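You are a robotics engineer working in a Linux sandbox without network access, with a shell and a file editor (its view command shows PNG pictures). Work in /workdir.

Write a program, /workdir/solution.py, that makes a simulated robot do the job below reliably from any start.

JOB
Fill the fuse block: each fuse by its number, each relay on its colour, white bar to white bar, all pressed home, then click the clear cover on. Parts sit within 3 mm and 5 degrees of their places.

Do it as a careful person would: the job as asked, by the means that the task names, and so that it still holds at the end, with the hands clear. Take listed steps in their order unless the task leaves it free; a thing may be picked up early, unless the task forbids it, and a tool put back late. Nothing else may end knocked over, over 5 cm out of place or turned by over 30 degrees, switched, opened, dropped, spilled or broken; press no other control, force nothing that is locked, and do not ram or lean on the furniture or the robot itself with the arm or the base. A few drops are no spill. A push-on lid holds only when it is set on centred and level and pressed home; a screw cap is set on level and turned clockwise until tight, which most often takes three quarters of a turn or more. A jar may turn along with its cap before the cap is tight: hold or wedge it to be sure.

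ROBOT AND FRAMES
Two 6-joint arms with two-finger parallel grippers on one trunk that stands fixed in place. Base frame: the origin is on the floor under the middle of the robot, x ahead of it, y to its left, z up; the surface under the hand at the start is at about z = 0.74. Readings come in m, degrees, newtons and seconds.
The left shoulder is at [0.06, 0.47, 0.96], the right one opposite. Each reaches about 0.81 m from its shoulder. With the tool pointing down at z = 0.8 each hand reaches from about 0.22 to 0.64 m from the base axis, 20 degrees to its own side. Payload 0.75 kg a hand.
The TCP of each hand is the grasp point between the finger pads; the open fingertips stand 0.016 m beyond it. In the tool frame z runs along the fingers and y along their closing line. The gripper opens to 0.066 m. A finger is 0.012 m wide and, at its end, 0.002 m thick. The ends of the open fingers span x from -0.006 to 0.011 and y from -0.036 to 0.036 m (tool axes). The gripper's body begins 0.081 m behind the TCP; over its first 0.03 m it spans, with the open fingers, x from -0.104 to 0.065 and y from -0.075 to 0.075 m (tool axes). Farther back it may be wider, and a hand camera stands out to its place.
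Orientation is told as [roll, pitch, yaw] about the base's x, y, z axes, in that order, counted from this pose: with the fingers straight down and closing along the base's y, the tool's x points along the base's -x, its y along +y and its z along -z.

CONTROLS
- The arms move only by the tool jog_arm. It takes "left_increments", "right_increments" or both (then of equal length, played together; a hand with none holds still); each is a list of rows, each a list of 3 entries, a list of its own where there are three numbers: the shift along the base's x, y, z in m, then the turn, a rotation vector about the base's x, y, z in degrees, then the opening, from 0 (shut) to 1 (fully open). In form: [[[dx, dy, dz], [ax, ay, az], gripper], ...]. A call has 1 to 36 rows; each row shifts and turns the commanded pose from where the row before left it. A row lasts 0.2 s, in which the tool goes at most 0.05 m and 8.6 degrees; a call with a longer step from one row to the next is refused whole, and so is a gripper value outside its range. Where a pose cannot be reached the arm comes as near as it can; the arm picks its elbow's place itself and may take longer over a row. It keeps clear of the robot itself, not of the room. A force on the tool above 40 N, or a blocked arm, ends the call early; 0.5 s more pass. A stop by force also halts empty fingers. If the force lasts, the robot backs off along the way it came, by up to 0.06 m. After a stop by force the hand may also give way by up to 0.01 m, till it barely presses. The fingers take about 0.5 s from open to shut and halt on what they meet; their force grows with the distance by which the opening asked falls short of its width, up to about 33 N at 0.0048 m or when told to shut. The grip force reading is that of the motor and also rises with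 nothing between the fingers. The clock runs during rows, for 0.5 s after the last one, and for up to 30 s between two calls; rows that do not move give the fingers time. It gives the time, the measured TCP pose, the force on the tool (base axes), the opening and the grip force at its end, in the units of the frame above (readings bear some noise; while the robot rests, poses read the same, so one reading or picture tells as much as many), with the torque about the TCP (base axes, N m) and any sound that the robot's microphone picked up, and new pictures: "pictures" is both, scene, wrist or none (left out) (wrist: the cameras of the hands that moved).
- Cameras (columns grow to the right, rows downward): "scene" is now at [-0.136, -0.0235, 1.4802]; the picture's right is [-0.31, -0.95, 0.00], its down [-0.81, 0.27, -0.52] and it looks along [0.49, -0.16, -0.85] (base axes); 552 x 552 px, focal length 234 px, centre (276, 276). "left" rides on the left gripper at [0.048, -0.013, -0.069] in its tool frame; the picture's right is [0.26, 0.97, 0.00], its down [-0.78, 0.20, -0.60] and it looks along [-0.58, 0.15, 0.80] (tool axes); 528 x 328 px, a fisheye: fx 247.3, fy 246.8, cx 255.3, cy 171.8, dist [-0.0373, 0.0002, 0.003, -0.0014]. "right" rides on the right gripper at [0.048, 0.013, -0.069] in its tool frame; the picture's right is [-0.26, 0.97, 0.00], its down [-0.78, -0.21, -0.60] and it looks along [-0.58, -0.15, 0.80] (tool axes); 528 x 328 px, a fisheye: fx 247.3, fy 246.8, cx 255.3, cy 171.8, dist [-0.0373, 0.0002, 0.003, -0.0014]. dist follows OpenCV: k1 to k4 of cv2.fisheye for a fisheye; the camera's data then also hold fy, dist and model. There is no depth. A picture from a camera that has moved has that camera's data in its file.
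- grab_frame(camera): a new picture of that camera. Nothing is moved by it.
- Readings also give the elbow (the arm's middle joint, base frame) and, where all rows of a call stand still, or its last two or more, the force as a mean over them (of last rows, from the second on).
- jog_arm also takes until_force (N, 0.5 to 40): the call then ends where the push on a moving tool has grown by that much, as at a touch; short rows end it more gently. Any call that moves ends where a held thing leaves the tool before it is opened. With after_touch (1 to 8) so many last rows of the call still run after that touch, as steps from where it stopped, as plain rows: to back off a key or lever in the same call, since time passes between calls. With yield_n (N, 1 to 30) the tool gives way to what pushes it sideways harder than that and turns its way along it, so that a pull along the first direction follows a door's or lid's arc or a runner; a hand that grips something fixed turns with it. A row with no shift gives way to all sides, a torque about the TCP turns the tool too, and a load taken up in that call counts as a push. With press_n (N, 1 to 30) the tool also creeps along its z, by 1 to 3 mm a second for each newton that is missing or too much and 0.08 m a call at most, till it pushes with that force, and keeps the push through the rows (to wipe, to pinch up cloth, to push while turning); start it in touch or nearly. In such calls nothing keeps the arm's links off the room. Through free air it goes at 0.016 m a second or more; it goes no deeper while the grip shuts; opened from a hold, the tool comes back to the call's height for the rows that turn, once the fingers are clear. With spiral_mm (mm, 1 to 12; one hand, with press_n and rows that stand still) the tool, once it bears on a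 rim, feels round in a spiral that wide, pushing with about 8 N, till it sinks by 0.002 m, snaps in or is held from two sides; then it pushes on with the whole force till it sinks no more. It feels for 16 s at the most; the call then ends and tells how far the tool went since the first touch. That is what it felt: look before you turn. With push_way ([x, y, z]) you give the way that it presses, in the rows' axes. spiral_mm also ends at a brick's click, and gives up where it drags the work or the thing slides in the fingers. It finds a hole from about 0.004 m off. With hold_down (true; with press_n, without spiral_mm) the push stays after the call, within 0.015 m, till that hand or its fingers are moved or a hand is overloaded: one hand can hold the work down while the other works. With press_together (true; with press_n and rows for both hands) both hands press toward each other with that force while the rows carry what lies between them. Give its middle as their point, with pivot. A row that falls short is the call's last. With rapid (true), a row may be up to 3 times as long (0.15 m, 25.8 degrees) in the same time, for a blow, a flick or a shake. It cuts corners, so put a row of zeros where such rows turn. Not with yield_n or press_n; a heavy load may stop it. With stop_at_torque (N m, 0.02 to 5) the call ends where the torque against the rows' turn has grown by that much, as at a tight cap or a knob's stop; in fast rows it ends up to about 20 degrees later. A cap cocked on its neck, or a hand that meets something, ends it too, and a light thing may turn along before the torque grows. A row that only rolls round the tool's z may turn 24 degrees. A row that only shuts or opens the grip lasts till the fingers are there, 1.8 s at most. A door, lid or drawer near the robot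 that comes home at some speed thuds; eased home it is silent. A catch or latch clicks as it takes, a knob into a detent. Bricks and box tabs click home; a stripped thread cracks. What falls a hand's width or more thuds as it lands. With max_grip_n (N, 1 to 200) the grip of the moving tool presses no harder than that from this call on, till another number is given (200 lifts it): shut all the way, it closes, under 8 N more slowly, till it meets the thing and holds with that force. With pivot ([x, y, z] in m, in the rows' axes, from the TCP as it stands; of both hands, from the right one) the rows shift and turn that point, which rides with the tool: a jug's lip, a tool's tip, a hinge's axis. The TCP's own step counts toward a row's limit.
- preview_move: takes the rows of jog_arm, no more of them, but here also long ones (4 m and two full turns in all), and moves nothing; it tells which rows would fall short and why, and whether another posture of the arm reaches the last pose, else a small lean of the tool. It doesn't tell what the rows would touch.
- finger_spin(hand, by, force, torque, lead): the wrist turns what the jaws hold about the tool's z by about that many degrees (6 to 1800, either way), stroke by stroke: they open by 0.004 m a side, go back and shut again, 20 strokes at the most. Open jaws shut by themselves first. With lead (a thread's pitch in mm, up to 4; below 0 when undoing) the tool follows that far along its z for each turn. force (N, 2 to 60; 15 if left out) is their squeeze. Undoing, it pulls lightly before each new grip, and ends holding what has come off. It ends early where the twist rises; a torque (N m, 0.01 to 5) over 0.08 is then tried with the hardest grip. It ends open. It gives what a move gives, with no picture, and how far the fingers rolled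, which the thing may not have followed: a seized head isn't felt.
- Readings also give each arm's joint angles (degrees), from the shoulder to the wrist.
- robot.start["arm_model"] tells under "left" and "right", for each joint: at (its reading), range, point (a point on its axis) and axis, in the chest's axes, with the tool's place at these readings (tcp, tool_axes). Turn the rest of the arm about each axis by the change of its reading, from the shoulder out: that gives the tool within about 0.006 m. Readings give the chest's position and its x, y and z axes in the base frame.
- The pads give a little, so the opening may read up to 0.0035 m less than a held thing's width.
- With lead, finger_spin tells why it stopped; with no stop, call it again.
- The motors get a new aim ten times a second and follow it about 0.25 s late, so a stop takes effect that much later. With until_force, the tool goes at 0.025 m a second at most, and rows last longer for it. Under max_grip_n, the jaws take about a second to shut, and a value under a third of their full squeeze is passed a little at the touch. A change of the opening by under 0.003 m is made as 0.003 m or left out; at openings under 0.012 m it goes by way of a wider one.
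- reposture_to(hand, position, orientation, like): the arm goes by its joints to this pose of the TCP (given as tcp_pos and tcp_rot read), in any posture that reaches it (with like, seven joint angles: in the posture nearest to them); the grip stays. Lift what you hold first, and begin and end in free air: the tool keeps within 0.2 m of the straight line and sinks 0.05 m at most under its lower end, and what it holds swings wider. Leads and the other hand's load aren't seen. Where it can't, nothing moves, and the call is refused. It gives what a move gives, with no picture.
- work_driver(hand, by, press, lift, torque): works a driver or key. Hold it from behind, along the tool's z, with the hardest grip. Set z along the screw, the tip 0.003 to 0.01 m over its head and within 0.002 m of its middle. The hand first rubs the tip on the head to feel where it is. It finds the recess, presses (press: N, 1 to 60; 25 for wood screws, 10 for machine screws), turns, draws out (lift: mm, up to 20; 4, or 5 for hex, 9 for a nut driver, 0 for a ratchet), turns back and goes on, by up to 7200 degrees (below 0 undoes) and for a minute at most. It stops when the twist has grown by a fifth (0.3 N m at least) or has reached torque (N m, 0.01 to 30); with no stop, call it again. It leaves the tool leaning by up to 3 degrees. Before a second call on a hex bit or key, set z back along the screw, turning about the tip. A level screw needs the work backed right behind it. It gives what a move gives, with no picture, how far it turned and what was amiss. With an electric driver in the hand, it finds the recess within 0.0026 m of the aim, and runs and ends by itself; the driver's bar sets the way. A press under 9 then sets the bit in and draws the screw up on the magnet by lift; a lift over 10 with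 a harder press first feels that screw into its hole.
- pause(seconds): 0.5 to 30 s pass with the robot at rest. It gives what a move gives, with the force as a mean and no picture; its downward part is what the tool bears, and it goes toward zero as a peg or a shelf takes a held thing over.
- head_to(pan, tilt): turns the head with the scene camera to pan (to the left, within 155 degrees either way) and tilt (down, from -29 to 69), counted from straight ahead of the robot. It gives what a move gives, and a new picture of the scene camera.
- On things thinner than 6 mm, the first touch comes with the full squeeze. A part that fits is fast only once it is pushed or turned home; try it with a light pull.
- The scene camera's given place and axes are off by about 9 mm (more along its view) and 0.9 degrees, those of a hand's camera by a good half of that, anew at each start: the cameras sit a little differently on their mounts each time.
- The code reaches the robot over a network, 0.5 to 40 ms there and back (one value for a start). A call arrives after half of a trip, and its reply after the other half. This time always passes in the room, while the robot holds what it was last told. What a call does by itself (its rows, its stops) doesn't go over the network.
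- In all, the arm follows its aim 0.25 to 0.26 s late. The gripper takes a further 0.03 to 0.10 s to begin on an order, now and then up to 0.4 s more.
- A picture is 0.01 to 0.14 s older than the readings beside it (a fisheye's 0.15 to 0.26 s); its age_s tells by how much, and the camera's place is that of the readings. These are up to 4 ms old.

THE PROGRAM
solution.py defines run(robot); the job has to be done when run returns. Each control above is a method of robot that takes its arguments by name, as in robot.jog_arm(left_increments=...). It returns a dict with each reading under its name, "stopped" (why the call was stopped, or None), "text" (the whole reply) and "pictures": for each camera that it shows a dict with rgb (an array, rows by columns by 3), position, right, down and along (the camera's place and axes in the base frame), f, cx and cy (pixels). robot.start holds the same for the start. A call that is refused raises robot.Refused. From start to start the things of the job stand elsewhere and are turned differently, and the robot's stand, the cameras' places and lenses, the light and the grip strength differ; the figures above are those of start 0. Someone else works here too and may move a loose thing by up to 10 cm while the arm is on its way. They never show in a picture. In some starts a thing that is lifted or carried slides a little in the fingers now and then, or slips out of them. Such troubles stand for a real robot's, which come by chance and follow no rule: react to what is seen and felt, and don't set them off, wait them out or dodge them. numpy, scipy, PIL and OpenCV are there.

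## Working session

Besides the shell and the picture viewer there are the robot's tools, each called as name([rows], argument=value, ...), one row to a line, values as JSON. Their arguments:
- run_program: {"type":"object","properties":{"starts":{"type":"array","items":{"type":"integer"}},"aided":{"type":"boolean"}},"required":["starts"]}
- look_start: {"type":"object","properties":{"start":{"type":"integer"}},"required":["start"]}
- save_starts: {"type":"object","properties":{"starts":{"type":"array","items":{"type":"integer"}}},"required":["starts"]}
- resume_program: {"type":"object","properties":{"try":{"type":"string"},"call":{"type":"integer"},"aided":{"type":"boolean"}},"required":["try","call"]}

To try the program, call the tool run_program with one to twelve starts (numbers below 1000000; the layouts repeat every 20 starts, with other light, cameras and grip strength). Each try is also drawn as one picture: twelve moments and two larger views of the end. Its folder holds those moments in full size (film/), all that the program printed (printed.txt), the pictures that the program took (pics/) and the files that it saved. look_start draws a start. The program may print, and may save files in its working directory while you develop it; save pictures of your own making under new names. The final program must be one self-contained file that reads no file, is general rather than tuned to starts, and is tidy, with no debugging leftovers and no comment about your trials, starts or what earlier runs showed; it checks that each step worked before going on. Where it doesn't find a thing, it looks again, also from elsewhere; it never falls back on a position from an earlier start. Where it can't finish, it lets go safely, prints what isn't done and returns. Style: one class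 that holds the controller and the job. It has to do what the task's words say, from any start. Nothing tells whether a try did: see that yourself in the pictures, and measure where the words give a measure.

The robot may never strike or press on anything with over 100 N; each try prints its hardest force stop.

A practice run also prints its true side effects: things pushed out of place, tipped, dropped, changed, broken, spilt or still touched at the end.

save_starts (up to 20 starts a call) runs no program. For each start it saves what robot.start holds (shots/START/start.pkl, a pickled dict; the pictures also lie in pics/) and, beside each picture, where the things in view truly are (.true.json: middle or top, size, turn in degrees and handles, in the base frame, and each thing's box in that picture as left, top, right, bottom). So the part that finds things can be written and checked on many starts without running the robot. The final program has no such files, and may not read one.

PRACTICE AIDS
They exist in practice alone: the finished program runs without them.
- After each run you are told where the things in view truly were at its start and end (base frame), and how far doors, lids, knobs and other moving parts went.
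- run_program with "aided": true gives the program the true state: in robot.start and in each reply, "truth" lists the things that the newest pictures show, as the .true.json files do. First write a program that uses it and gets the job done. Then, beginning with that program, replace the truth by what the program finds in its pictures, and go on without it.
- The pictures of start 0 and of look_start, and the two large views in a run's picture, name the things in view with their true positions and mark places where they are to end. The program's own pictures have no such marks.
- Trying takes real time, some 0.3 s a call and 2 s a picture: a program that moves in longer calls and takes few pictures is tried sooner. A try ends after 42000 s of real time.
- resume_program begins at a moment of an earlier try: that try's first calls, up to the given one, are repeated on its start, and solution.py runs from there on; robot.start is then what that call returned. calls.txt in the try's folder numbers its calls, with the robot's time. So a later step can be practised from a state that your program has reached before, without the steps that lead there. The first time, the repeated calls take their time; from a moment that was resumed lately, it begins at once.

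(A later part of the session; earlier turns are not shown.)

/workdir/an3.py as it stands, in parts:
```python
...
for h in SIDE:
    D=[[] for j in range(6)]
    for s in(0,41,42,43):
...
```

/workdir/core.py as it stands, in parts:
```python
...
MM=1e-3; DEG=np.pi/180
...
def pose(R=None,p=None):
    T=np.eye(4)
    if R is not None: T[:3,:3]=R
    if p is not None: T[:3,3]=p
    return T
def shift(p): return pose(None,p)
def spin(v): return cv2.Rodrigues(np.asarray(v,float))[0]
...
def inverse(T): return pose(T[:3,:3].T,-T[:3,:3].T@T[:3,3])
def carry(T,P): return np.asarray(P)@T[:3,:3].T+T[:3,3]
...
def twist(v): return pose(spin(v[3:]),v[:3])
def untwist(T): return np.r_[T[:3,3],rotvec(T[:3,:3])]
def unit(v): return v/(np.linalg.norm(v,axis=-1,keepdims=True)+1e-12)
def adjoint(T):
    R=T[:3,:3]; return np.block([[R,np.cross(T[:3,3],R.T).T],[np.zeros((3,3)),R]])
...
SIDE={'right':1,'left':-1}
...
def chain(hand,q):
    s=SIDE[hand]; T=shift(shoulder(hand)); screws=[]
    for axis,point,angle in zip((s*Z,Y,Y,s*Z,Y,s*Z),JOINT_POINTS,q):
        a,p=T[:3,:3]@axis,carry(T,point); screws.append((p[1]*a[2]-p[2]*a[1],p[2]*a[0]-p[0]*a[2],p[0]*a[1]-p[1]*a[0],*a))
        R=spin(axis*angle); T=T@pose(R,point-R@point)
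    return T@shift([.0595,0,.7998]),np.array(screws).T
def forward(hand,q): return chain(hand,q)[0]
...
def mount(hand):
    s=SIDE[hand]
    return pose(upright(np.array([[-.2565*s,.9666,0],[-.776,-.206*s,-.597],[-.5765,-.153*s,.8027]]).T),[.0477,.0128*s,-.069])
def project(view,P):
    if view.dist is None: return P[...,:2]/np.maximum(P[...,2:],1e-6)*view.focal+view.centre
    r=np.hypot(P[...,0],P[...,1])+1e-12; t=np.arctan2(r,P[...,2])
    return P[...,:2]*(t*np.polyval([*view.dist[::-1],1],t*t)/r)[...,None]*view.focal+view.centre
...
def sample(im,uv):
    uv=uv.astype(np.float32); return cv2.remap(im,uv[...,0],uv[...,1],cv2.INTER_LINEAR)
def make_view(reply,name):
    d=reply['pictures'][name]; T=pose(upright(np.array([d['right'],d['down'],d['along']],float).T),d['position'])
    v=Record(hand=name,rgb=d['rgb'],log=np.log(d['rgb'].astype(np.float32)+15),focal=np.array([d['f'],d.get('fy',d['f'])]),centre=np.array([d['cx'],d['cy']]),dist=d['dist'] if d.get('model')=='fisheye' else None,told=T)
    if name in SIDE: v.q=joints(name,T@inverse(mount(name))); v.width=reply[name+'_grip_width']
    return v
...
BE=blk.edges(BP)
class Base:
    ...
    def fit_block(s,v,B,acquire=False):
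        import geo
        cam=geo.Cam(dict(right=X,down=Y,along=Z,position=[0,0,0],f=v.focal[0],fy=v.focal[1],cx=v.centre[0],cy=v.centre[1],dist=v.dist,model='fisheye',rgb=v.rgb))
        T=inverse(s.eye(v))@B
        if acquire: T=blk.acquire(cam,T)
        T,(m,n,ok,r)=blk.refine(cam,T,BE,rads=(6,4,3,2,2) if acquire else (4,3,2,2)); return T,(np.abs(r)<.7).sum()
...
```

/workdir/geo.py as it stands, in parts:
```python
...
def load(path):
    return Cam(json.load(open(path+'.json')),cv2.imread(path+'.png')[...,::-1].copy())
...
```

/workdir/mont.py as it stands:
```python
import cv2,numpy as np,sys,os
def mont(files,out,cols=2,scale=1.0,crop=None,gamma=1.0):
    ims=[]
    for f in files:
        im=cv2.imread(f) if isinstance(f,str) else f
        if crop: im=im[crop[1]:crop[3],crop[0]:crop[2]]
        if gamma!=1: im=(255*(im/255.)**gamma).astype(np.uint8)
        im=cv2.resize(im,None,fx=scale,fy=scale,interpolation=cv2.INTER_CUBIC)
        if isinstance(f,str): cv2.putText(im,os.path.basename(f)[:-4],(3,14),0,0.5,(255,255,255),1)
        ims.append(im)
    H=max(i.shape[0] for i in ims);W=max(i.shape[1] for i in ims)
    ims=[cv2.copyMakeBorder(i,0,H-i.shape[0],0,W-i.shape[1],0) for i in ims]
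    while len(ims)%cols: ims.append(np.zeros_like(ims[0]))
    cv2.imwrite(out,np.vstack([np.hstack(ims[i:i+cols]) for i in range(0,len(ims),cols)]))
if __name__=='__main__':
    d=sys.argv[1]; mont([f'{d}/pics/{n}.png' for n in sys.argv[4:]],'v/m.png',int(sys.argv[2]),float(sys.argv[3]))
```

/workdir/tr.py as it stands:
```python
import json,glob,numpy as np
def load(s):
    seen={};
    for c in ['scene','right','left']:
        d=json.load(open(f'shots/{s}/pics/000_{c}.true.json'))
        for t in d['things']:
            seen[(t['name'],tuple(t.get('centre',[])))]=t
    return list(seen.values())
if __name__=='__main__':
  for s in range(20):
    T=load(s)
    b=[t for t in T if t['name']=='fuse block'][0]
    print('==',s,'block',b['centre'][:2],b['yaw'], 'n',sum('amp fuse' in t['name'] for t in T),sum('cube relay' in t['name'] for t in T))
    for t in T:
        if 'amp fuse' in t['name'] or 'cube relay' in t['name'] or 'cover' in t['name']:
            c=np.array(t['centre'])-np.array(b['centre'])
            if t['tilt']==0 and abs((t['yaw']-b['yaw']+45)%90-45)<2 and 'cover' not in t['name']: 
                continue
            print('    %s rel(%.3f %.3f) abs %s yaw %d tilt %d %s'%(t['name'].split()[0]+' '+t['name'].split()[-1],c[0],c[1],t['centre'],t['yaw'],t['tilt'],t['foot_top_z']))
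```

run_program(starts=[0])

```text
start 0: the program ran to its end; ended at 63 s after 39 calls; force stops 0; side effects: none; picture: runs/017_start0/film.png
truly, at the start (base frame, m): fuse block middle [0.336, -0.255, 0.769], turned -89.0 degrees; blue cube relay middle [0.374, 0.004, 0.772], turned -89.0 degrees; grey cube relay middle [0.451, -0.1, 0.754], turned -27.0 degrees; green cube relay middle [0.412, 0.136, 0.754], turned -30.0 degrees; brown cube relay middle [0.375, -0.046, 0.772], turned -179.0 degrees; thirty amp fuse middle [0.258, 0.123, 0.744], turned -95.0 degrees; twenty amp fuse middle [0.28, -0.037, 0.771], turned -89.0 degrees; fifty amp fuse middle [0.281, -0.068, 0.771], turned -89.0 degrees; sixty amp fuse middle [0.25, 0.193, 0.744], turned 113.0 degrees; twenty amp fuse middle [0.282, -0.099, 0.771], turned -89.0 degrees; forty amp fuse middle [0.28, -0.006, 0.771], turned -89.0 degrees; clear fuse cover middle [0.342, -0.503, 0.784], turned -99.0 degrees; sponge middle [0.515, -0.01, 0.756]; blue work board middle [0.332, -0.255, 0.753], turned -89.0 degrees; spliced wire with shrink sleeve middle [0.522, -0.125, 0.743], turned -76.0 degrees; lithium cell middle [0.502, -0.25, 0.749], turned -78.0 degrees
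truly, at the end (base frame, m): fuse block middle [0.336, -0.255, 0.769], turned -89.0 degrees; blue cube relay middle [0.374, 0.004, 0.772], turned -89.0 degrees; grey cube relay middle [0.451, -0.1, 0.754], turned -27.0 degrees; green cube relay middle [0.412, 0.136, 0.754], turned -30.0 degrees; brown cube relay middle [0.375, -0.046, 0.772], turned -179.0 degrees; thirty amp fuse middle [0.258, 0.123, 0.744], turned -95.0 degrees; twenty amp fuse middle [0.28, -0.037, 0.771], turned -89.0 degrees; fifty amp fuse middle [0.281, -0.068, 0.771], turned -89.0 degrees; sixty amp fuse middle [0.25, 0.193, 0.744], turned 113.0 degrees; twenty amp fuse middle [0.282, -0.099, 0.771], turned -89.0 degrees; forty amp fuse middle [0.28, -0.006, 0.771], turned -89.0 degrees; clear fuse cover middle [0.342, -0.503, 0.784], turned -99.0 degrees; sponge middle [0.515, -0.01, 0.756]; blue work board middle [0.332, -0.255, 0.753], turned -89.0 degrees; spliced wire with shrink sleeve middle [0.522, -0.125, 0.743], turned -76.0 degrees; lithium cell middle [0.502, -0.25, 0.749], turned -78.0 degrees
truly, parts that move: multimeter knob turns from 0 (shut) to 120 (open) degrees: 0 at the start, 0 to 0 on the way, 0 at the end
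fuse [48.3 23.9 97.5 55.9 39.8 92.7] [1.1, 0.9]
[ 50.8  18.7 104.9  55.7  27.2  13.3]
every row is in reach
reached [-0.3  0.5  0.1] head pan, tilt: [-18.3, 58.6] [-4.6 -7.2  1.9]
[  51.7   18.2  105.9   56.    26.4 -166.4]
every row is in reach
reached [ 0.7 -1.2  0.3] head pan, tilt: [-18.3, 58.6] [-4.5 -7.5  2.6]
relay [48.5 24.  97.  55.4 39.9 93.5] [0.9]
[ 50.7  18.4 105.1  55.6  27.4  13.4]
every row is in reach
reached [0.9 0.6 0.2] head pan, tilt: [-18.3, 58.6] [-5.1 -7.6  2.5]
[  51.6   17.8  106.1   55.8   26.6 -166.3]
every row is in reach
reached [-0.3 -1.7 -1.3] head pan, tilt: [-18.3, 58.6] [-4.4 -6.9  2.2]
```

```bash
cd /workdir; python3 - <<'E'
import pickle,numpy as np
from mont import mont
V=pickle.load(open('runs/017_start0/views.pkl','rb'))
mont([V[i].rgb[...,::-1].copy() for i in (0,1,2,3,7,8)],'v/m.png',3,1.0)
E
```

```text
(no output)
```

View /workdir/v/m.png

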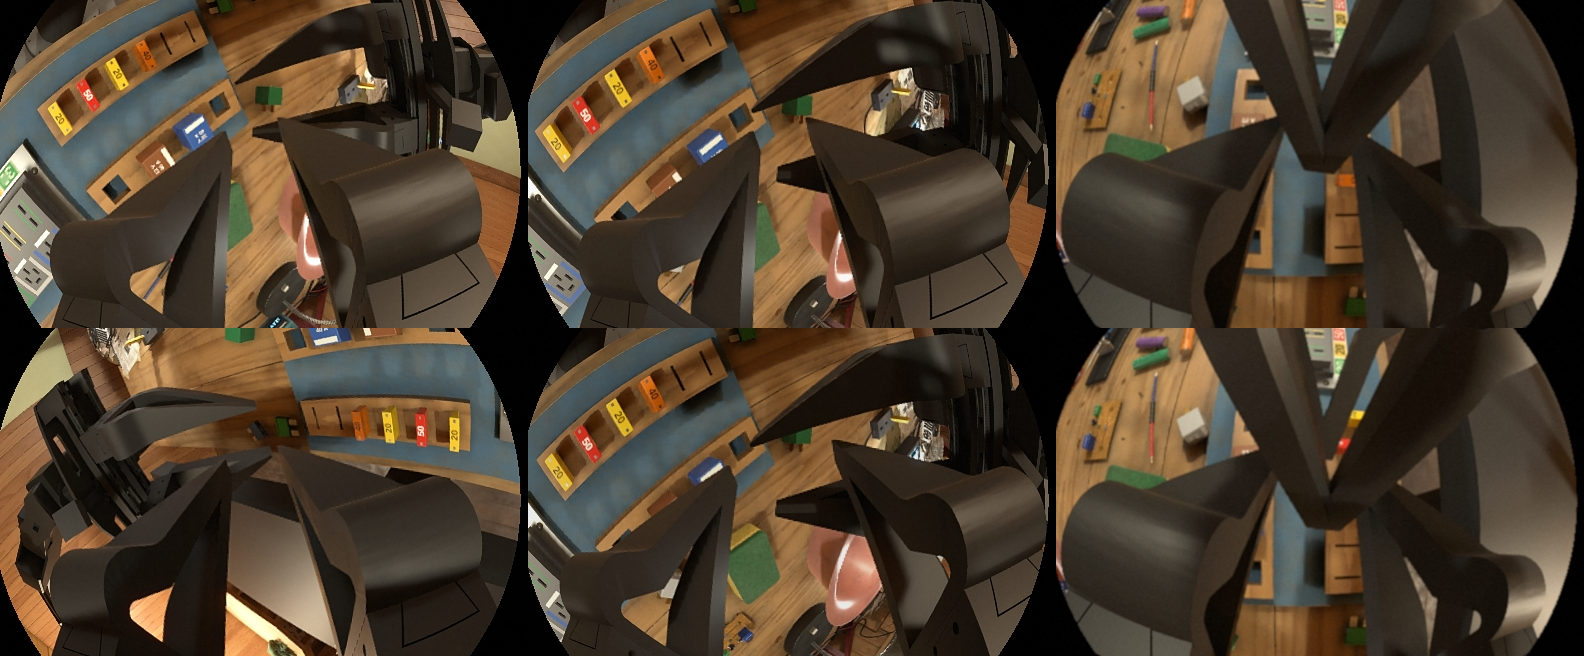

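```bash
cd /workdir
cat > see.py <<'E'
from core import *
BOARD=dict(L=.69,W=.2,fx0=-.328,fx1=-.141,fy0=-.0705,fy1=-.0265,rx0=-.333,rx1=-.133,ry0=.0235,ry1=.0685,h=.014)
CORNERS=np.array([[x,y,z] for x in(0,1) for y in(0,1) for z in(0,1)])
def corners(box): return box[0]+CORNERS*(box[1]-box[0])
def box_edges(box,eye,step):
    """points, directions, inward vectors, kind (1 outline, 2 crease) of the edges of a box that show from eye"""
    P,D,I,K=[],[],[],[]; size=box[1]-box[0]; shows=np.array([eye<box[0],eye>box[1]]); E=np.eye(3)
    for a in range(3):
        b,c=(a+1)%3,(a+2)%3; n=max(2,int(size[a]/step)); t=(np.arange(n)+.5)/n
        for i in(0,1):
            for j in(0,1):
                k=int(shows[i,b])+int(shows[j,c])
                if k:
                    P.append(box[0]+size*(i*E[b]+j*E[c]+t[:,None]*E[a])); D+=[E[a]]*n; I+=[(1-2*i)*E[b]+(1-2*j)*E[c]]*n; K+=[k]*n
    return np.vstack(P),np.array(D),np.array(I),np.array(K)
def racks(g=BOARD): return [np.array([[g['fx0'],g['fy0'],0],[g['fx1'],g['fy1'],g['h']]]),np.array([[g['rx0'],g['ry0'],0],[g['rx1'],g['ry1'],g['h']]])]
BLUE_ON_WOOD=np.array([-.75,.1,.65])
def board_edges(eye,g=BOARD):
    P,D,I,K=box_edges(np.array([[-g['L']/2,-g['W']/2,-.001],[g['L']/2,g['W']/2,0]]),Z,.006); out=[(P,D,I*[1,1,0],np.ones(len(P)))]
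    for box in racks(g):
        P,D,I,K=box_edges(box,eye,.005); k=K==1; out.append((P[k],D[k],I[k],-np.ones(k.sum())))
    P,D,I,S=map(np.concatenate,zip(*out)); return P,D,I,S[:,None]*BLUE_ON_WOOD
def block_edges(eye):
    P,N,C,K=BE; return P,np.cross(N,Z),-N,C
def finger_points(width,depth):
    out=[]
    for s in(-1,1):
        out.append(np.array([[x,s*(width/2+y*MM),(15.7-d)*MM] for d in depth for x in(-1.33*MM-.365*d*MM,8.6*MM+.196*d*MM) for y in(.103*d,1.9+.446*d)]))
    return out
def hide(mask,view,points,grow):
    uv=project(view,points); hull=cv2.convexHull(np.round(uv).astype(np.int32)); cv2.fillConvexPoly(mask,hull,0)
    if grow: cv2.polylines(mask,[hull],True,0,2*grow+1)
def clear_mask(view,M):
    h,w=view.rgb.shape[:2]; mask=np.zeros((h,w),np.uint8); cv2.circle(mask,(int(view.centre[0]),int(view.centre[1])),255,1,-1); mask[[0,1,-2,-1]]=0; mask[:,[0,1,-2,-1]]=0
    for d0,d1 in((0,20),(20,40),(40,60),(60,85)):
        for s,P in zip((-1,1),finger_points(view.width,(d0,d1))):
            if d0>=40: P=np.vstack([P,P+[.012,s*.008,0]])
            hide(mask,view,carry(inverse(M),P),3)
    return mask
def profiles(view,T,P,D,I,reach,image):
    uv=project(view,carry(T,P)); t=unit(project(view,carry(T,P+D*1e-4))-uv); n=np.c_[-t[:,1],t[:,0]]
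    n*=-np.sign(((project(view,carry(T,P+I*1e-4))-uv)*n).sum(1))[:,None]
    s=np.arange(-reach-1.5,reach+1.51,.5); line=uv[:,None]+n[:,None]*s[:,None]
    return uv,n,s,line,t
def trace(view,T,edges,reach,chroma):
    P,D,I,C=edges; uv,n,s,line,t=profiles(view,T,P,D,I,reach,None)
    free=sample(view.clear,line)>0; L=sum(sample(view.log,line+t[:,None]*o) for o in(-1,0,1))/3
    g=L[:,:-4]-L[:,4:]; s=s[2:-2]; u=unit(C)[:,None]
    if chroma: g=g-g.mean(2,keepdims=True)
    a=(g*u).sum(2); score=(a-.7*np.linalg.norm(g-a[...,None]*u,axis=2))*(free[:,:-4]&free[:,4:])
    i=np.clip((score*(1-.4*(s/reach)**2)).argmax(1),1,len(s)-2); r=np.arange(len(P))
    w=np.maximum(a-.4*a[r,i][:,None],0)*(np.abs(s-s[i][:,None])<2.1); d=(w*s).sum(1)/(w.sum(1)+1e-9)
    ok=(score[r,i]>.16*np.linalg.norm(C,axis=1))&(np.abs(d)<reach)&(carry(T,P)[:,2]>0)
    return P[ok],n[ok],d[ok],free[:,len(s)//2].sum()
def sensitivity(view,T,P,n):
    Q=carry(T,P); uv=project(view,Q)
    G=np.stack([((project(view,Q+T[:3,k]*1e-5)-uv)*n).sum(1)/1e-5 for k in range(3)],1)
    return np.c_[G,np.cross(P,G)]
FLOOR=np.diag(np.r_[[.35*MM]*3,[.12*DEG]*3]**2)
class Calib:
    def __init__(s,board,block=None):
        s.offset={h:np.zeros(6) for h in SIDE}; s.mount={h:mount(h) for h in SIDE}; s.place={'board':board,'block':block}
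        arm=np.r_[np.array([1,1.5,1.5,2,2.5,2.5])*DEG,[4*MM]*3,[.6*DEG]*3]; thing=np.array([.02,.02,.0015,.05*DEG,.05*DEG,3*DEG])
        s.cov=np.diag(np.r_[arm,arm,thing,thing]**2)
    def eye(s,v): return forward(v.hand,v.q+s.offset[v.hand])@s.mount[v.hand]
    def refine(s,views,names,reaches,g=BOARD,verbose=False):
        prior=np.linalg.inv(s.cov); x=np.zeros(36)
        for reach in reaches:
            H,b=prior.copy(),-prior@x; s.stat=[]
            for v in views:
                v.clear=clear_mask(v,s.mount[v.hand]); T,S=chain(v.hand,v.q+s.offset[v.hand]); C=T@s.mount[v.hand]; k=12*list(SIDE).index(v.hand)
                for name in names:
                    O=s.place[name]; M=inverse(C)@O; eye=inverse(M)[:3,3]
                    if name=='block' and np.linalg.norm(eye)>.3: continue
                    P,n,d,free=trace(v,M,board_edges(eye,g) if name=='board' else block_edges(eye),reach,name=='board')
                    if len(P)<15: continue
                    J=sensitivity(v,M,P,n)@adjoint(inverse(M)); w=1/(1+(d/(.35*reach))**2)**2/(.5*reach)**2
                    h=J.T@(J*w[:,None]); soft=np.linalg.inv(np.eye(6)+h@FLOOR)
                    A=np.zeros((6,36)); A[:,k:k+6]=-adjoint(inverse(C))@S; A[:,k+6:k+12]=-np.eye(6); j=24+6*list(s.place).index(name); A[:,j:j+6]=adjoint(M)
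                    H+=A.T@soft@h@A; b+=A.T@soft@J.T@(w*d); s.stat.append((v,name,P,n,d,free))
            dx=np.linalg.solve(H,b); x+=dx
            for k,h in enumerate(SIDE): s.offset[h]=s.offset[h]+dx[12*k:12*k+6]; s.mount[h]=s.mount[h]@twist(dx[12*k+6:12*k+12])
            for k,name in enumerate(s.place):
                if s.place[name] is not None: s.place[name]=s.place[name]@twist(dx[24+6*k:30+6*k])
            if verbose: print(reach,sum(len(t[4]) for t in s.stat),np.median(np.abs(np.concatenate([t[4] for t in s.stat]))))
        s.cov=np.linalg.inv(H)
def dataset(start):
    import pickle
    st,log,TR=pickle.load(open(f'/workdir/runs/007_start{start}/log.pkl','rb')); V=[]
    for h,T,tag,r in log:
        if tag:
            v=make_view(r,h); v.tag=tag
            if v.q is not None: V.append(v)
    return st,V,TR
def draw(v,pts,scale=2):
    im=cv2.resize((v.rgb[...,::-1]*(.5+.5*v.clear[...,None])).astype(np.uint8),None,fx=scale,fy=scale,interpolation=cv2.INTER_CUBIC)
    for uv,c in pts:
        for u in uv: cv2.circle(im,tuple(np.round((u+.5)*scale-.5).astype(int)),1,c,-1)
    return im
E
cat > t_cal.py <<'E'
from see import *
from mont import mont
import sys,time,pickle
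np.set_printoptions(suppress=True,linewidth=170,precision=1)
for start in map(int,sys.argv[1:]):
    st,V,TR=dataset(start); t0=time.time()
    b=[t for t in TR if t['name']=='fuse block'][0]; bd=[t for t in TR if t['name']=='blue work board'][0]
    c=Calib(pose(spin(Z*(bd['yaw']+1)*DEG),[bd['centre'][0]+.008,bd['centre'][1]-.008,.752]))
    U=[v for v in V if v.tag in('block','survey','cover')]
    cov=c.cov; c.refine(U,['board'],(24,20,14,10,6,4,3))
    B=pose(spin(Z*b['yaw']*DEG),np.array(b['centre'])+[0,0,.017])@shift([0,.007,0]); c.place['block']=B
    f=Base.__new__(Base); f.eye=c.eye; T,g=f.fit_block(V[1],B,True); B1=c.eye(V[1])@T; c.place['block']=pose(spin(Z*np.arctan2(B1[1,0],B1[0,0])),[*B1[:2,3],.786])
    c.cov=cov; c.refine(U,['board','block'],(4,3,2,2,2)); c.cov=cov;  c.refine(V,['board','block'],(3,2,2))
    print(start,'%.1fs'%(time.time()-t0),*[(c.offset[h]/DEG,untwist(inverse(mount(h))@c.mount[h])[:3]/MM) for h in SIDE])
    print('   board',(c.place['board'][:3,3]-[*bd['centre'][:2],.752])/MM,'block',untwist(inverse(B)@c.place['block'])*[1e3,1e3,1e3,57,57,57],[round(float(np.median(np.abs(np.concatenate([t[4] for t in c.stat if t[1]==n and t[0].hand==h])))),2) for h in SIDE for n in('board',)])
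    del c.stat; pickle.dump(c,open(f'v/cal{start}.pkl','wb'))
ims=[]
for v in [V[i] for i in(1,9,15,20)]:
    M=inverse(c.eye(v))@c.place['board']; P,n,d,_=trace(v,M,board_edges(inverse(M)[:3,3]),4,True); uv=project(v,carry(M,P))
    ims.append(draw(v,[(project(v,carry(M,board_edges(inverse(M)[:3,3])[0])),(0,255,0)),(uv+n*d[:,None],(0,0,255))],1.5))
mont(ims,'v/m.png',2)
E
python3 t_cal.py 21 22 24 25 26 29 32 33 36 37
```

```text
Traceback (most recent call last):
  File "/workdir/t_cal.py", line 7, in <module>
    b=[t for t in TR if t['name']=='fuse block'][0]; bd=[t for t in TR if t['name']=='blue work board'][0]
                                                        ~~~~~~~~~~~~~~~~~~~~~~~~~~~~~~~~~~~~~~~~~~~~~~~^^^
IndexError: list index out of range
```

View /workdir/v/m.png

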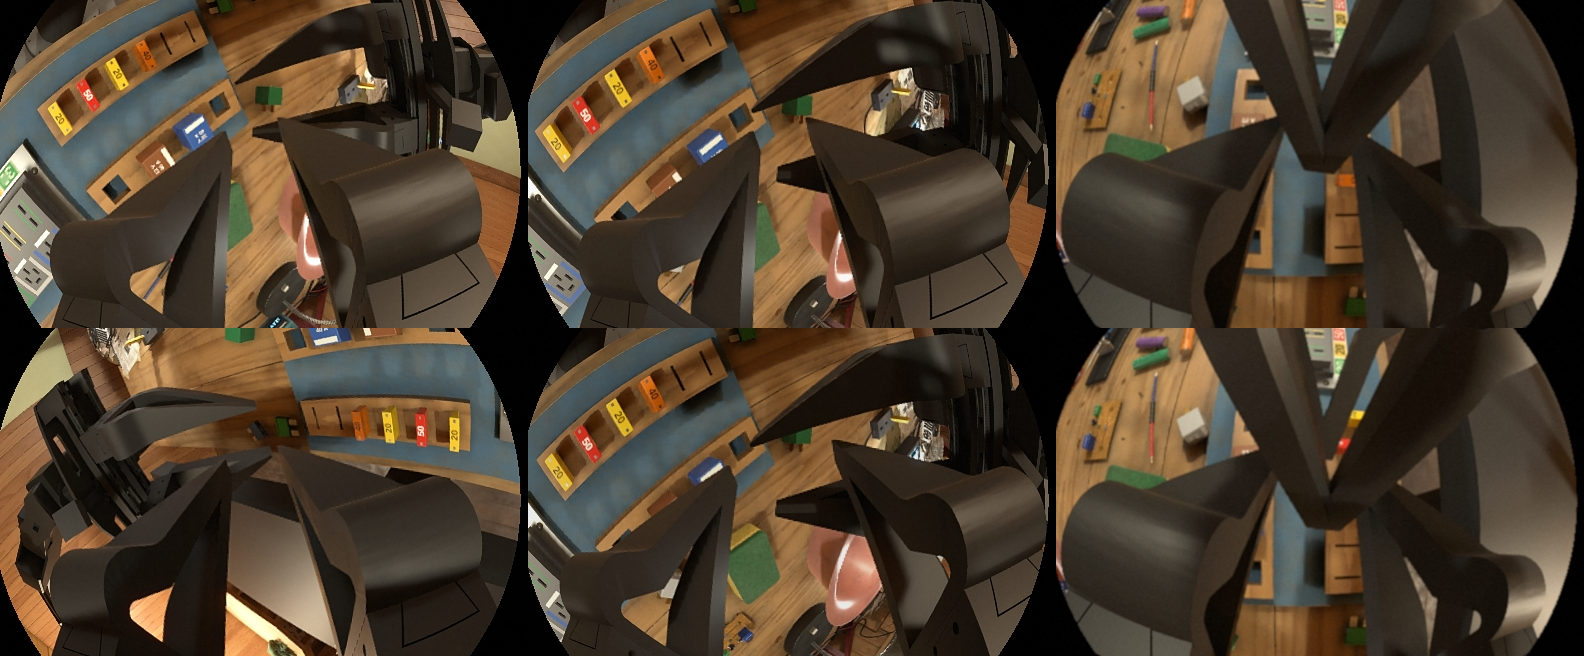

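```bash
cd /workdir; cat >> tr.py <<'E'
def board(TR):
    """rough board pose (x,y,yaw) from truth"""
    bd=[t for t in TR if t['name']=='blue work board']
    if bd: return (*bd[0]['centre'][:2],bd[0]['yaw'])
    b=[t for t in TR if t['name']=='fuse block'][0]
    f=[t for t in TR if 'amp fuse' in t['name'] and t['tilt']==0 and abs(t['yaw']+90)<3]
    return (np.mean([t['centre'][0] for t in f])+.05,b['centre'][1],f[0]['yaw'])
E
python3 -c "
import tr
for s in range(20):
    T=tr.load(s); print(s,tr.board(T),any(t['name']=='blue work board' for t in T),end='; ')"
sed -i "s/bd=\[t for t in TR if t\['name'\]=='blue work board'\]\[0\]/import tr; bd=tr.board(TR); bd=dict(centre=bd,yaw=bd[2])/" t_cal.py; python3 t_cal.py 21 22 24 25 26 29 32 33 36 37
```

```text
0 (0.332, -0.255, -89.0) True; 1 (np.float64(0.28025), -0.193, -89.0) False; 2 (np.float64(0.28375), -0.208, -90.0) False; 3 (0.384, -0.202, -89.0) True; 4 (0.345, -0.161, -89.0) True; 5 (0.345, -0.31, -90.0) True; 6 (0.28, -0.209, -91.0) True; 7 (0.342, -0.124, -91.0) True; 8 (0.283, -0.245, -91.0) True; 9 (0.292, -0.159, -91.0) True; 10 (0.348, -0.14, -90.0) True; 11 (0.336, -0.121, -89.0) True; 12 (0.386, -0.221, -89.0) True; 13 (0.395, -0.108, -90.0) True; 14 (0.348, -0.14, -90.0) True; 15 (0.334, -0.159, -89.0) True; 16 (0.347, -0.143, -90.0) True; 17 (0.388, -0.111, -89.0) True; 18 (0.342, -0.16, -88.0) True; 19 (0.348, -0.19, -90.0) True; 21 2.0s (array([ 1.3,  0.1, -0.8, -2.5, -2.5,  1.7]), array([ 3.2, -1.9,  4.9])) (array([-0.5, -0.1, -0.3, -0.1, -0.9, -2.5]), array([ 0.4, -3.1, 13. ]))
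   board [12.2 -0.4 -0.2] block [ 0.9 10.6  1.6  0.  -0.   0.4] [0.44, 0.55]
22 2.0s (array([ 0.9,  0.1, -0.1, -2.3,  1.2, -2.1]), array([ 0.5,  0.5, -1.3])) (array([-0.7, -0. , -0.2,  0.5,  2.8,  1. ]), array([-0.2, -3.8,  1.1]))
   board [-2.9 -1.1 -0.9] block [ 1.1 -3.3  0.9  0.  -0.   0.8] [0.51, 0.56]
24 1.8s (array([ 0.3,  0. , -0.5,  2.1, -2.5, -0.2]), array([1.7, 3.7, 4.3])) (array([-1.3, -0.4,  0.4,  0.2,  1.2, -1.2]), array([-1.7, -2.3, -2.7]))
   board [ 6.4  6.7 -0.3] block [-6.6  6.3  1.3  0.  -0.   1.1] [0.48, 0.49]
25 1.6s (array([ 1.7,  0.2, -0.2, -4. , -1.4, -2.6]), array([ 6.6, -0.4, -8.3])) (array([ 0.3,  0.2, -0.3, -1.4,  0.1, -1.2]), array([-1.5, -2.6, -0.9]))
   board [ 4.7 -0.  -1.7] block [0.4 4.3 0.3 0.  0.  0.6] [0.43, 0.61]
26 2.0s (array([ 0.3,  0.2,  0. , -1. , -0.3, -1.1]), array([ 1.9,  3.1, -7.3])) (array([-1.6, -0.3,  0.3,  3.3,  0.7, -0.3]), array([-2.3,  4.2,  5.5]))
   board [ 1.5 -0.4 -1.6] block [ 0.5  1.4  0.1  0.  -0.   0.5] [0.5, 0.64]
29 2.0s (array([-0.3,  0.2,  0.1,  0. , -0. ,  0.9]), array([-5.2,  2.7, -3.8])) (array([ 0. , -0.2, -0. ,  0.6, -0.7, -3.3]), array([ 3.5, -4.2, -1.7]))
   board [ 1.7 -0.6 -2. ] block [ 1.1  1.6 -0.6  0.  -0.   0.2] [0.36, 0.55]
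32 1.6s (array([-0.5,  0. ,  0.1,  0.8, -0.1,  0.7]), array([-0.6, -0.7, -4.9])) (array([ 0.2,  0. , -0.1, -0.3, -0.8,  1.2]), array([-0.2, -0.3, -0.5]))
   board [ 1.4 -1.1 -1.9] block [-1.3 -0.1 -0.1 -0.   0.   0.2] [0.32, 0.51]
33 1.6s (array([ 0. ,  0.3, -0.4, -0.2,  0.9, -2.9]), array([ -0.3,  -1.8, -11.8])) (array([ 0.4,  0.1,  0. , -1.3, -0.3,  2.8]), array([-1.8, -2.2,  2.9]))
   board [-0.3 -0.7 -2. ] block [ 0.9 -0.7 -0.5  0.  -0.   0.4] [0.33, 0.57]
36 1.7s (array([-0.9, -0.6,  0.7,  2.7,  1.8,  0.6]), array([-1. ,  0.8, -6.1])) (array([-0.3, -0.4,  0.2,  0.4,  2.1, -2.2]), array([ 0.8,  1.1, -3.2]))
   board [-7.6  0.8 -0.9] block [-0.4 -7.9  0.8  0.  -0.  -0.1] [0.28, 0.58]
37 1.6s (array([-1.1, -0.5,  0.2,  3.6, -1.6, -0.4]), array([-3.4,  2.1,  1.8])) (array([ 1.2,  0. ,  0.1, -4.3, -1.3,  2. ]), array([-4.3, -2. ,  2.6]))
   board [ 5.7  3.8 -1.2] block [-3.5  5.2  0.7  0.  -0.   0.6] [0.32, 0.47]
```

View /workdir/v/m.png

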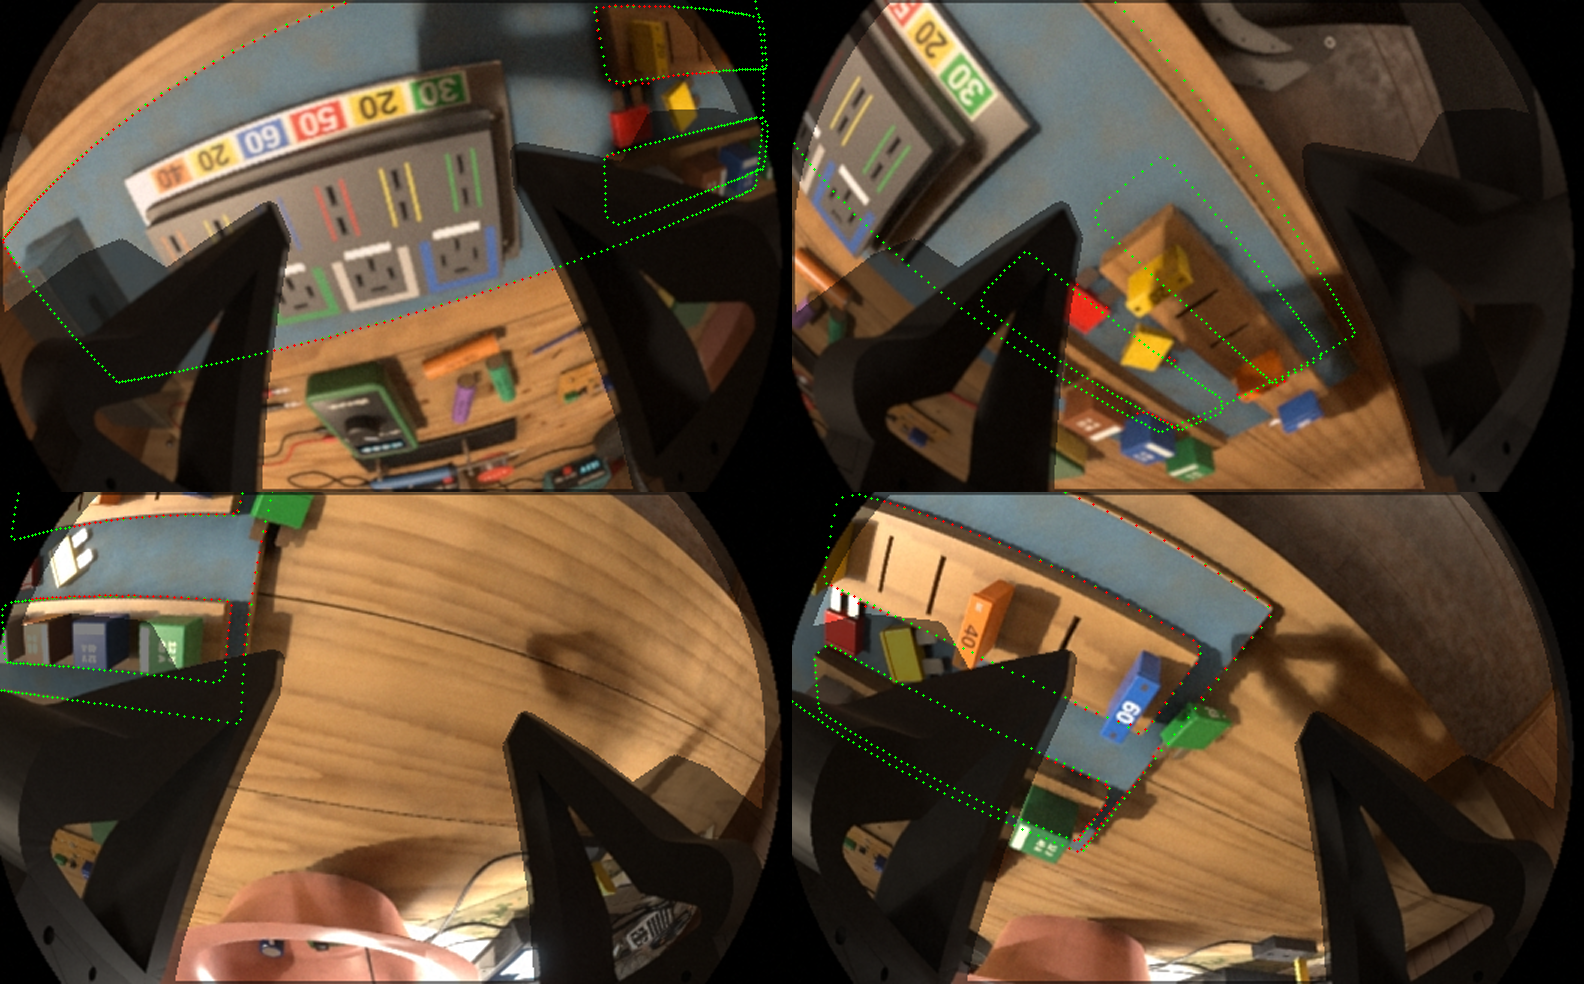

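```bash
cd /workdir; cat > fitboard.py <<'E'
from see import *
import pickle,see
np.set_printoptions(suppress=True,linewidth=170,precision=2)
g=dict(BOARD); keys=list(g); bias=0.; Ds=[]
for start in(21,22,24,25,26,29,32,33,36,37):
    st,V,TR=dataset(start); c=pickle.load(open(f'v/cal{start}.pkl','rb')); c.place['board'][2,3]=c.place['block'][2,3]-.034; c.x=np.zeros(36); Ds.append((c,V))
G=len(keys)+1; FL=FLOOR
for it in range(5):
    HG=np.zeros((G,G)); bG=np.zeros(G); keep=[]; med=[]
    for c,V in Ds:
        cov=Calib(None).cov; cov[26,32]=cov[32,26]=cov[26,26]*.9999
        H=np.zeros((36+G,36+G)); H[:36,:36]=np.linalg.inv(cov); b=np.zeros(36+G)
        x0=np.r_[np.concatenate([np.r_[c.offset[h],untwist(inverse(mount(h))@c.mount[h])] for h in SIDE]),np.zeros(12)]; x0[26]=x0[32]=c.place['block'][2,3]-.786; b[:36]=-H[:36,:36]@x0
        for v in V:
            if it<2 or not hasattr(v,'clear'): v.clear=clear_mask(v,c.mount[v.hand])
            T,S=chain(v.hand,v.q+c.offset[v.hand]); C=T@c.mount[v.hand]; k=12*list(SIDE).index(v.hand)
            for name in('board','block'):
                M=inverse(C)@c.place[name]; eye=inverse(M)[:3,3]
                if name=='block' and np.linalg.norm(eye)>.3: continue
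                E=board_edges(eye,g) if name=='board' else block_edges(eye); P,n,d,free=trace(v,M,E,3,name=='board')
                if len(P)<15 or len(P)<.15*free: continue
                J0=sensitivity(v,M,P,n); J=J0@adjoint(inverse(M)); JG=np.zeros((len(P),G))
                if name=='board':
                    idx=np.abs(P[:,None]-E[0][None]).sum(2).argmin(1)
                    for i,key in enumerate(keys):
                        E2=board_edges(eye,{**g,key:g[key]+1e-9})[0]
                        if len(E2)==len(E[0]): JG[:,i]=(J0[:,:3]*(E2[idx]-P)).sum(1)/1e-9
                    JG[:,-1]=np.sign(E[3][idx,2]); d=d-bias*JG[:,-1]; med.append(np.median(np.abs(d)))
                w=1/(1+(d/.8)**2)**2
                A=np.zeros((6,36)); A[:,k:k+6]=-adjoint(inverse(C))@S; A[:,k+6:k+12]=-np.eye(6); j=24+6*list(c.place).index(name); A[:,j:j+6]=adjoint(M)
                F=np.c_[J@A,JG]; WJ=J*w[:,None]; Kk=np.linalg.inv(np.linalg.inv(FL)+J.T@WJ); FW=F.T*w-(F.T@WJ)@Kk@WJ.T
                H+=FW@F; b+=FW@d
        Hi=np.linalg.inv(H[:36,:36]); HG+=H[36:,36:]-H[36:,:36]@Hi@H[:36,36:]; bG+=b[36:]-H[36:,:36]@Hi@b[:36]; keep.append((Hi,H[:36,36:],b[:36]))
    dg=np.linalg.solve(HG+np.diag([1e4]*(G-1)+[1]),bG)
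    for k_,d_ in zip(keys,dg): g[k_]+=d_
    bias+=dg[-1]
    for (c,V),(Hi,Hx,b) in zip(Ds,keep):
        dx=Hi@(b-Hx@dg)
        for k,h in enumerate(SIDE): c.offset[h]=c.offset[h]+dx[12*k:12*k+6]; c.mount[h]=c.mount[h]@twist(dx[12*k+6:12*k+12])
        for k,name in enumerate(c.place): c.place[name]=c.place[name]@twist(dx[24+6*k:30+6*k])
    print({k:round(float(v)*1000,1) for k,v in g.items()},round(bias,2),np.round(np.median(med),3))
for (c,V),start in zip(Ds,(21,22,24,25,26,29,32,33,36,37)):
    print(start,untwist(inverse(c.place['board'])@c.place['block'])*[1e3,1e3,1e3,57,57,57],round(c.place['board'][2,3],4),*[untwist(inverse(mount(h))@c.mount[h])[:3]/MM for h in SIDE]); pickle.dump(c,open(f'v/cal{start}.pkl','wb'))
E
python3 fitboard.py
```

```text
{'L': 690.0, 'W': 198.7, 'fx0': -328.2, 'fx1': -141.5, 'fy0': -70.6, 'fy1': -26.5, 'rx0': -333.0, 'rx1': -133.2, 'ry0': 23.5, 'ry1': 68.1, 'h': 13.9} 0.03 0.695
{'L': 690.0, 'W': 198.4, 'fx0': -328.3, 'fx1': -141.5, 'fy0': -70.6, 'fy1': -26.3, 'rx0': -333.3, 'rx1': -133.1, 'ry0': 23.9, 'ry1': 68.1, 'h': 13.7} 0.02 0.491
{'L': 690.0, 'W': 198.3, 'fx0': -328.4, 'fx1': -141.5, 'fy0': -70.7, 'fy1': -26.2, 'rx0': -333.5, 'rx1': -133.1, 'ry0': 24.0, 'ry1': 68.1, 'h': 13.5} 0.01 0.414
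{'L': 690.0, 'W': 198.2, 'fx0': -328.5, 'fx1': -141.6, 'fy0': -70.7, 'fy1': -26.2, 'rx0': -333.7, 'rx1': -133.1, 'ry0': 24.1, 'ry1': 68.1, 'h': 13.4} 0.01 0.394
{'L': 690.0, 'W': 198.2, 'fx0': -328.5, 'fx1': -141.6, 'fy0': -70.8, 'fy1': -26.2, 'rx0': -333.7, 'rx1': -133.1, 'ry0': 24.1, 'ry1': 68.1, 'h': 13.3} 0.01 0.387
21 [ 0.1  10.46 34.01  0.09 -0.1  -0.03] 0.7535 [ 3.25 -1.68  5.38] [ 0.02 -2.42 12.53]
22 [-0.14 10.93 34.03  0.3  -0.06 -0.02] 0.7527 [ 0.72  0.73 -0.58] [-0.11 -3.25  0.23]
24 [-0.06 11.11 33.99  0.02  0.05 -0.01] 0.7535 [1.53 3.51 4.83] [-1.51 -1.82 -2.17]
25 [ 0.19 10.82 34.    0.03 -0.12  0.02] 0.7521 [ 6.61 -0.72 -7.26] [-1.88 -1.98 -0.36]
26 [-0.24 10.98 34.05  0.35 -0.04 -0.02] 0.7522 [ 1.9   2.99 -6.66] [-2.4   4.65  6.11]
29 [ 0.06 11.11 34.03  0.2  -0.07  0.01] 0.7516 [-5.2   2.44 -2.88] [ 3.35 -2.75 -2.23]
32 [  38.78   13.45   34.09    0.11    0.58 -172.57] 0.7515 [-0.36 -0.56 -4.07] [-0.08  0.06 -1.46]
33 [22.33 41.84 34.12  0.24 -0.03 12.67] 0.7514 [ -0.31  -1.9  -10.93] [-1.92 -2.2   2.8 ]
36 [-0.03 10.97 34.    0.12 -0.02  0.02] 0.7529 [-0.73  0.86 -5.26] [ 0.89  1.31 -3.12]
37 [42.95  8.57 33.85  0.16  0.14 -4.95] 0.7529 [-3.65  2.66  1.13] [-4.37 -1.8   2.74]
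```

```bash
cd /workdir; sed -i 's/^BOARD=.*/BOARD=dict(L=.6883,W=.1982,fx0=-.3285,fx1=-.1416,fy0=-.0708,fy1=-.0262,rx0=-.3337,rx1=-.1331,ry0=.0241,ry1=.0681,h=.0135)/' see.py
python3 - <<'E'
s=open('fitboard.py').read()
s=s.replace("x0[26]=x0[32]=c.place['block'][2,3]-.786;","x0[26]=x0[32]=c.place['block'][2,3]-.786; x0[27:29]=c.place['board'][2,[1,0]]*[1,-1]; x0[33:35]=c.place['block'][2,[1,0]]*[1,-1];").replace("range(5)","range(6)")
open('fitboard.py','w').write(s)
E
python3 fitboard.py | tail -12
```

```text
{'L': 688.4, 'W': 197.8, 'fx0': -328.1, 'fx1': -141.3, 'fy0': -70.7, 'fy1': -26.0, 'rx0': -333.4, 'rx1': -132.8, 'ry0': 24.1, 'ry1': 68.2, 'h': 13.3} 0.08 0.369
{'L': 688.4, 'W': 197.8, 'fx0': -328.1, 'fx1': -141.3, 'fy0': -70.7, 'fy1': -26.0, 'rx0': -333.4, 'rx1': -132.8, 'ry0': 24.1, 'ry1': 68.2, 'h': 13.3} 0.08 0.367
21 [ 0.31 10.54 33.99 -0.01 -0.03 -0.02] 0.7538 [ 3.33 -1.64  5.45] [-0.01 -2.29 12.35]
22 [ 0.07 11.   33.99  0.04 -0.01 -0.03] 0.7528 [ 0.83  0.73 -0.56] [-0.23 -3.36  0.47]
24 [ 0.27 11.12 33.99 -0.02  0.03 -0.02] 0.7536 [1.69 3.31 5.15] [-1.47 -1.47 -2.76]
25 [ 0.39 10.99 34.   -0.01 -0.04  0.04] 0.7516 [ 6.56 -0.65 -7.52] [-1.69 -2.27  0.23]
26 [-0.05 11.14 34.    0.05 -0.01 -0.01] 0.7524 [ 2.    2.99 -6.7 ] [-2.46  4.51  6.58]
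29 [ 0.26 11.24 33.99  0.02 -0.02  0.03] 0.7516 [-5.08  2.46 -3.05] [ 3.33 -3.05 -1.72]
32 [  38.97   13.53   34.02    0.03    0.12 -172.56] 0.7517 [-0.14 -0.73 -3.96] [-0.1  -0.1  -1.09]
33 [22.43 41.89 34.02  0.06  0.01 12.68] 0.7515 [ -0.18  -2.2  -10.42] [-1.89 -2.14  2.97]
36 [ 0.16 11.04 33.99 -0.01  0.    0.01] 0.7531 [-0.68  0.75 -5.06] [ 0.82  1.59 -3.27]
37 [43.14  8.6  33.95  0.03  0.06 -4.95] 0.7526 [-3.6   2.12  1.98] [-4.32 -1.3   2.11]
```

```bash
cd /workdir; sed -i 's/^BOARD=.*/BOARD=dict(L=.6884,W=.1978,fx0=-.3281,fx1=-.1413,fy0=-.0707,fy1=-.026,rx0=-.3334,rx1=-.1328,ry0=.0241,ry1=.0682,h=.0135)/' see.py
cat > data.py <<'E'
from see import *
import pickle,tr
STARTS=(21,22,24,25,26,29,32,33,36,37)
NAME={'thirty':'green fuse','twenty':'yellow fuse','fifty':'red fuse','sixty':'blue fuse','forty':'orange fuse','blue':'blue relay','grey':'grey relay','green':'green relay','brown':'brown relay'}
def get(start):
    st,V,TR=dataset(start); c=pickle.load(open(f'v/cal{start}.pkl','rb')); b=tr.board(TR)
    bl=[t for t in TR if t['name']=='fuse block'][0]
    if not any(t['name']=='blue work board' for t in TR): b=(bl['centre'][0]-.004,bl['centre'][1],bl['yaw'])
    G=c.place['board']@inverse(pose(spin(Z*b[2]*DEG),[b[0],b[1],.752])); parts=[]; U=[]
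    for t in TR:
        if 'amp fuse' in t['name'] or 'cube relay' in t['name']: parts.append(Record(name=NAME[t['name'].split()[0]],centre=carry(G,t['centre']),t=t))
    for v in V:
        v.eye=c.eye(v); v.clear=clear_mask(v,c.mount[v.hand]); M=inverse(v.eye)@c.place['board']; P,n,d,free=trace(v,M,board_edges(inverse(M)[:3,3]),3,True)
        if len(P)>.25*free: U.append(v)
    return c,U,parts
E
cat > t_col.py <<'E'
from data import *
W=900; im=np.full((W,W+500,3),255,np.uint8); rng=np.random.default_rng(0)
CL={'green fuse':(0,200,0),'yellow fuse':(0,220,255),'red fuse':(0,0,255),'blue fuse':(255,100,0),'orange fuse':(0,140,255),'blue relay':(160,0,0),'grey relay':(0,0,0),'green relay':(0,90,0),'brown relay':(140,0,140),'wood':(150,200,220),'board':(230,210,160)}
pts={k:[] for k in CL}
for start in STARTS:
    c,V,parts=get(start); B=c.place['board']
    for v in V:
        if v.tag in('block','cover'): continue
        img=cv2.GaussianBlur(v.rgb.astype(np.float32),(0,0),.8)
        def add(k,P):
            uv=project(v,carry(inverse(v.eye),P)); ok=sample(v.clear,uv[None])[0]>0
            pts[k]+=list(sample(img,uv[None])[0][ok])
        for p in parts:
            if np.linalg.norm(p.centre-v.eye[:3,3])<.25:
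                add(p.name,p.centre+[0,0,.006*(p.t['tilt']<5)]+rng.uniform(-1,1,(6,3))*(.005 if 'relay' in p.name else .002))
        for k,lo,hi in(('wood',[-.5,-.08,-.012],[-.35,.1,-.012]),('board',[-.34,-.095,0],[-.12,-.075,0]),('board',[-.34,-.01,0],[-.12,.01,0])):
            P=carry(B,rng.uniform(lo,hi,(12,3))); P=P[[min(np.linalg.norm(p.centre-q) for p in parts)>.04 for q in P]]
            if len(P): add(k,P)
for k in list(CL)[::-1]:
    L=np.log(np.array(pts[k])+4); a=L[:,0]-L[:,1]; b=L[:,1]-L[:,2]
    for x,y,l in zip(a,b,L.mean(1)):
        cv2.circle(im,(int((x+1.3)*250),int(W-(y+1.2)*260)),1+(k not in('wood','board')),CL[k],-1)
        if k in('wood','brown relay','grey relay','board','orange fuse'): cv2.circle(im,(int(W+120+x*280),int(W-(l-2)*250)),1+(k not in('wood','board')),CL[k],-1)
    print(k,len(a),np.round(np.percentile(a,[10,50,90]),2),np.round(np.percentile(b,[10,50,90]),2),np.round(np.median(pts[k],0)))
cv2.line(im,(325,0),(325,W),(0,0,0)); cv2.line(im,(0,W-312),(W,W-312),(0,0,0)); cv2.imwrite('v/m.png',im)
E
python3 t_col.py
```

```text
board 2950 [-0.18 -0.13  0.11] [-0.06 -0.02  0.23] [ 97. 109. 110.]
wood 1589 [0.3  0.34 0.45] [0.45 0.53 0.66] [141. 101.  59.]
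brown relay 624 [0.21 0.47 0.57] [0.18 0.45 0.63] [155.  96.  56.]
green relay 729 [-0.74 -0.56 -0.17] [0.41 0.55 0.71] [ 58. 113.  65.]
grey relay 384 [0.02 0.08 0.16] [0.08 0.13 0.19] [212. 197. 174.]
blue relay 821 [-0.36 -0.12  0.04] [-0.43 -0.29  0.04] [ 71.  93. 132.]
orange fuse 699 [0.5  0.64 0.82] [0.68 1.08 1.79] [202. 107.  30.]
blue fuse 643 [-0.65 -0.46 -0.06] [-0.56 -0.48 -0.17] [ 46.  79. 135.]
red fuse 543 [0.23 1.08 1.42] [0.1  0.31 0.92] [218.  67.  49.]
yellow fuse 1190 [0.12 0.25 0.56] [0.95 1.42 2.32] [200. 158.  32.]
green fuse 662 [-1.03 -0.79 -0.16] [0.32 0.91 0.97] [ 48. 117.  45.]
```

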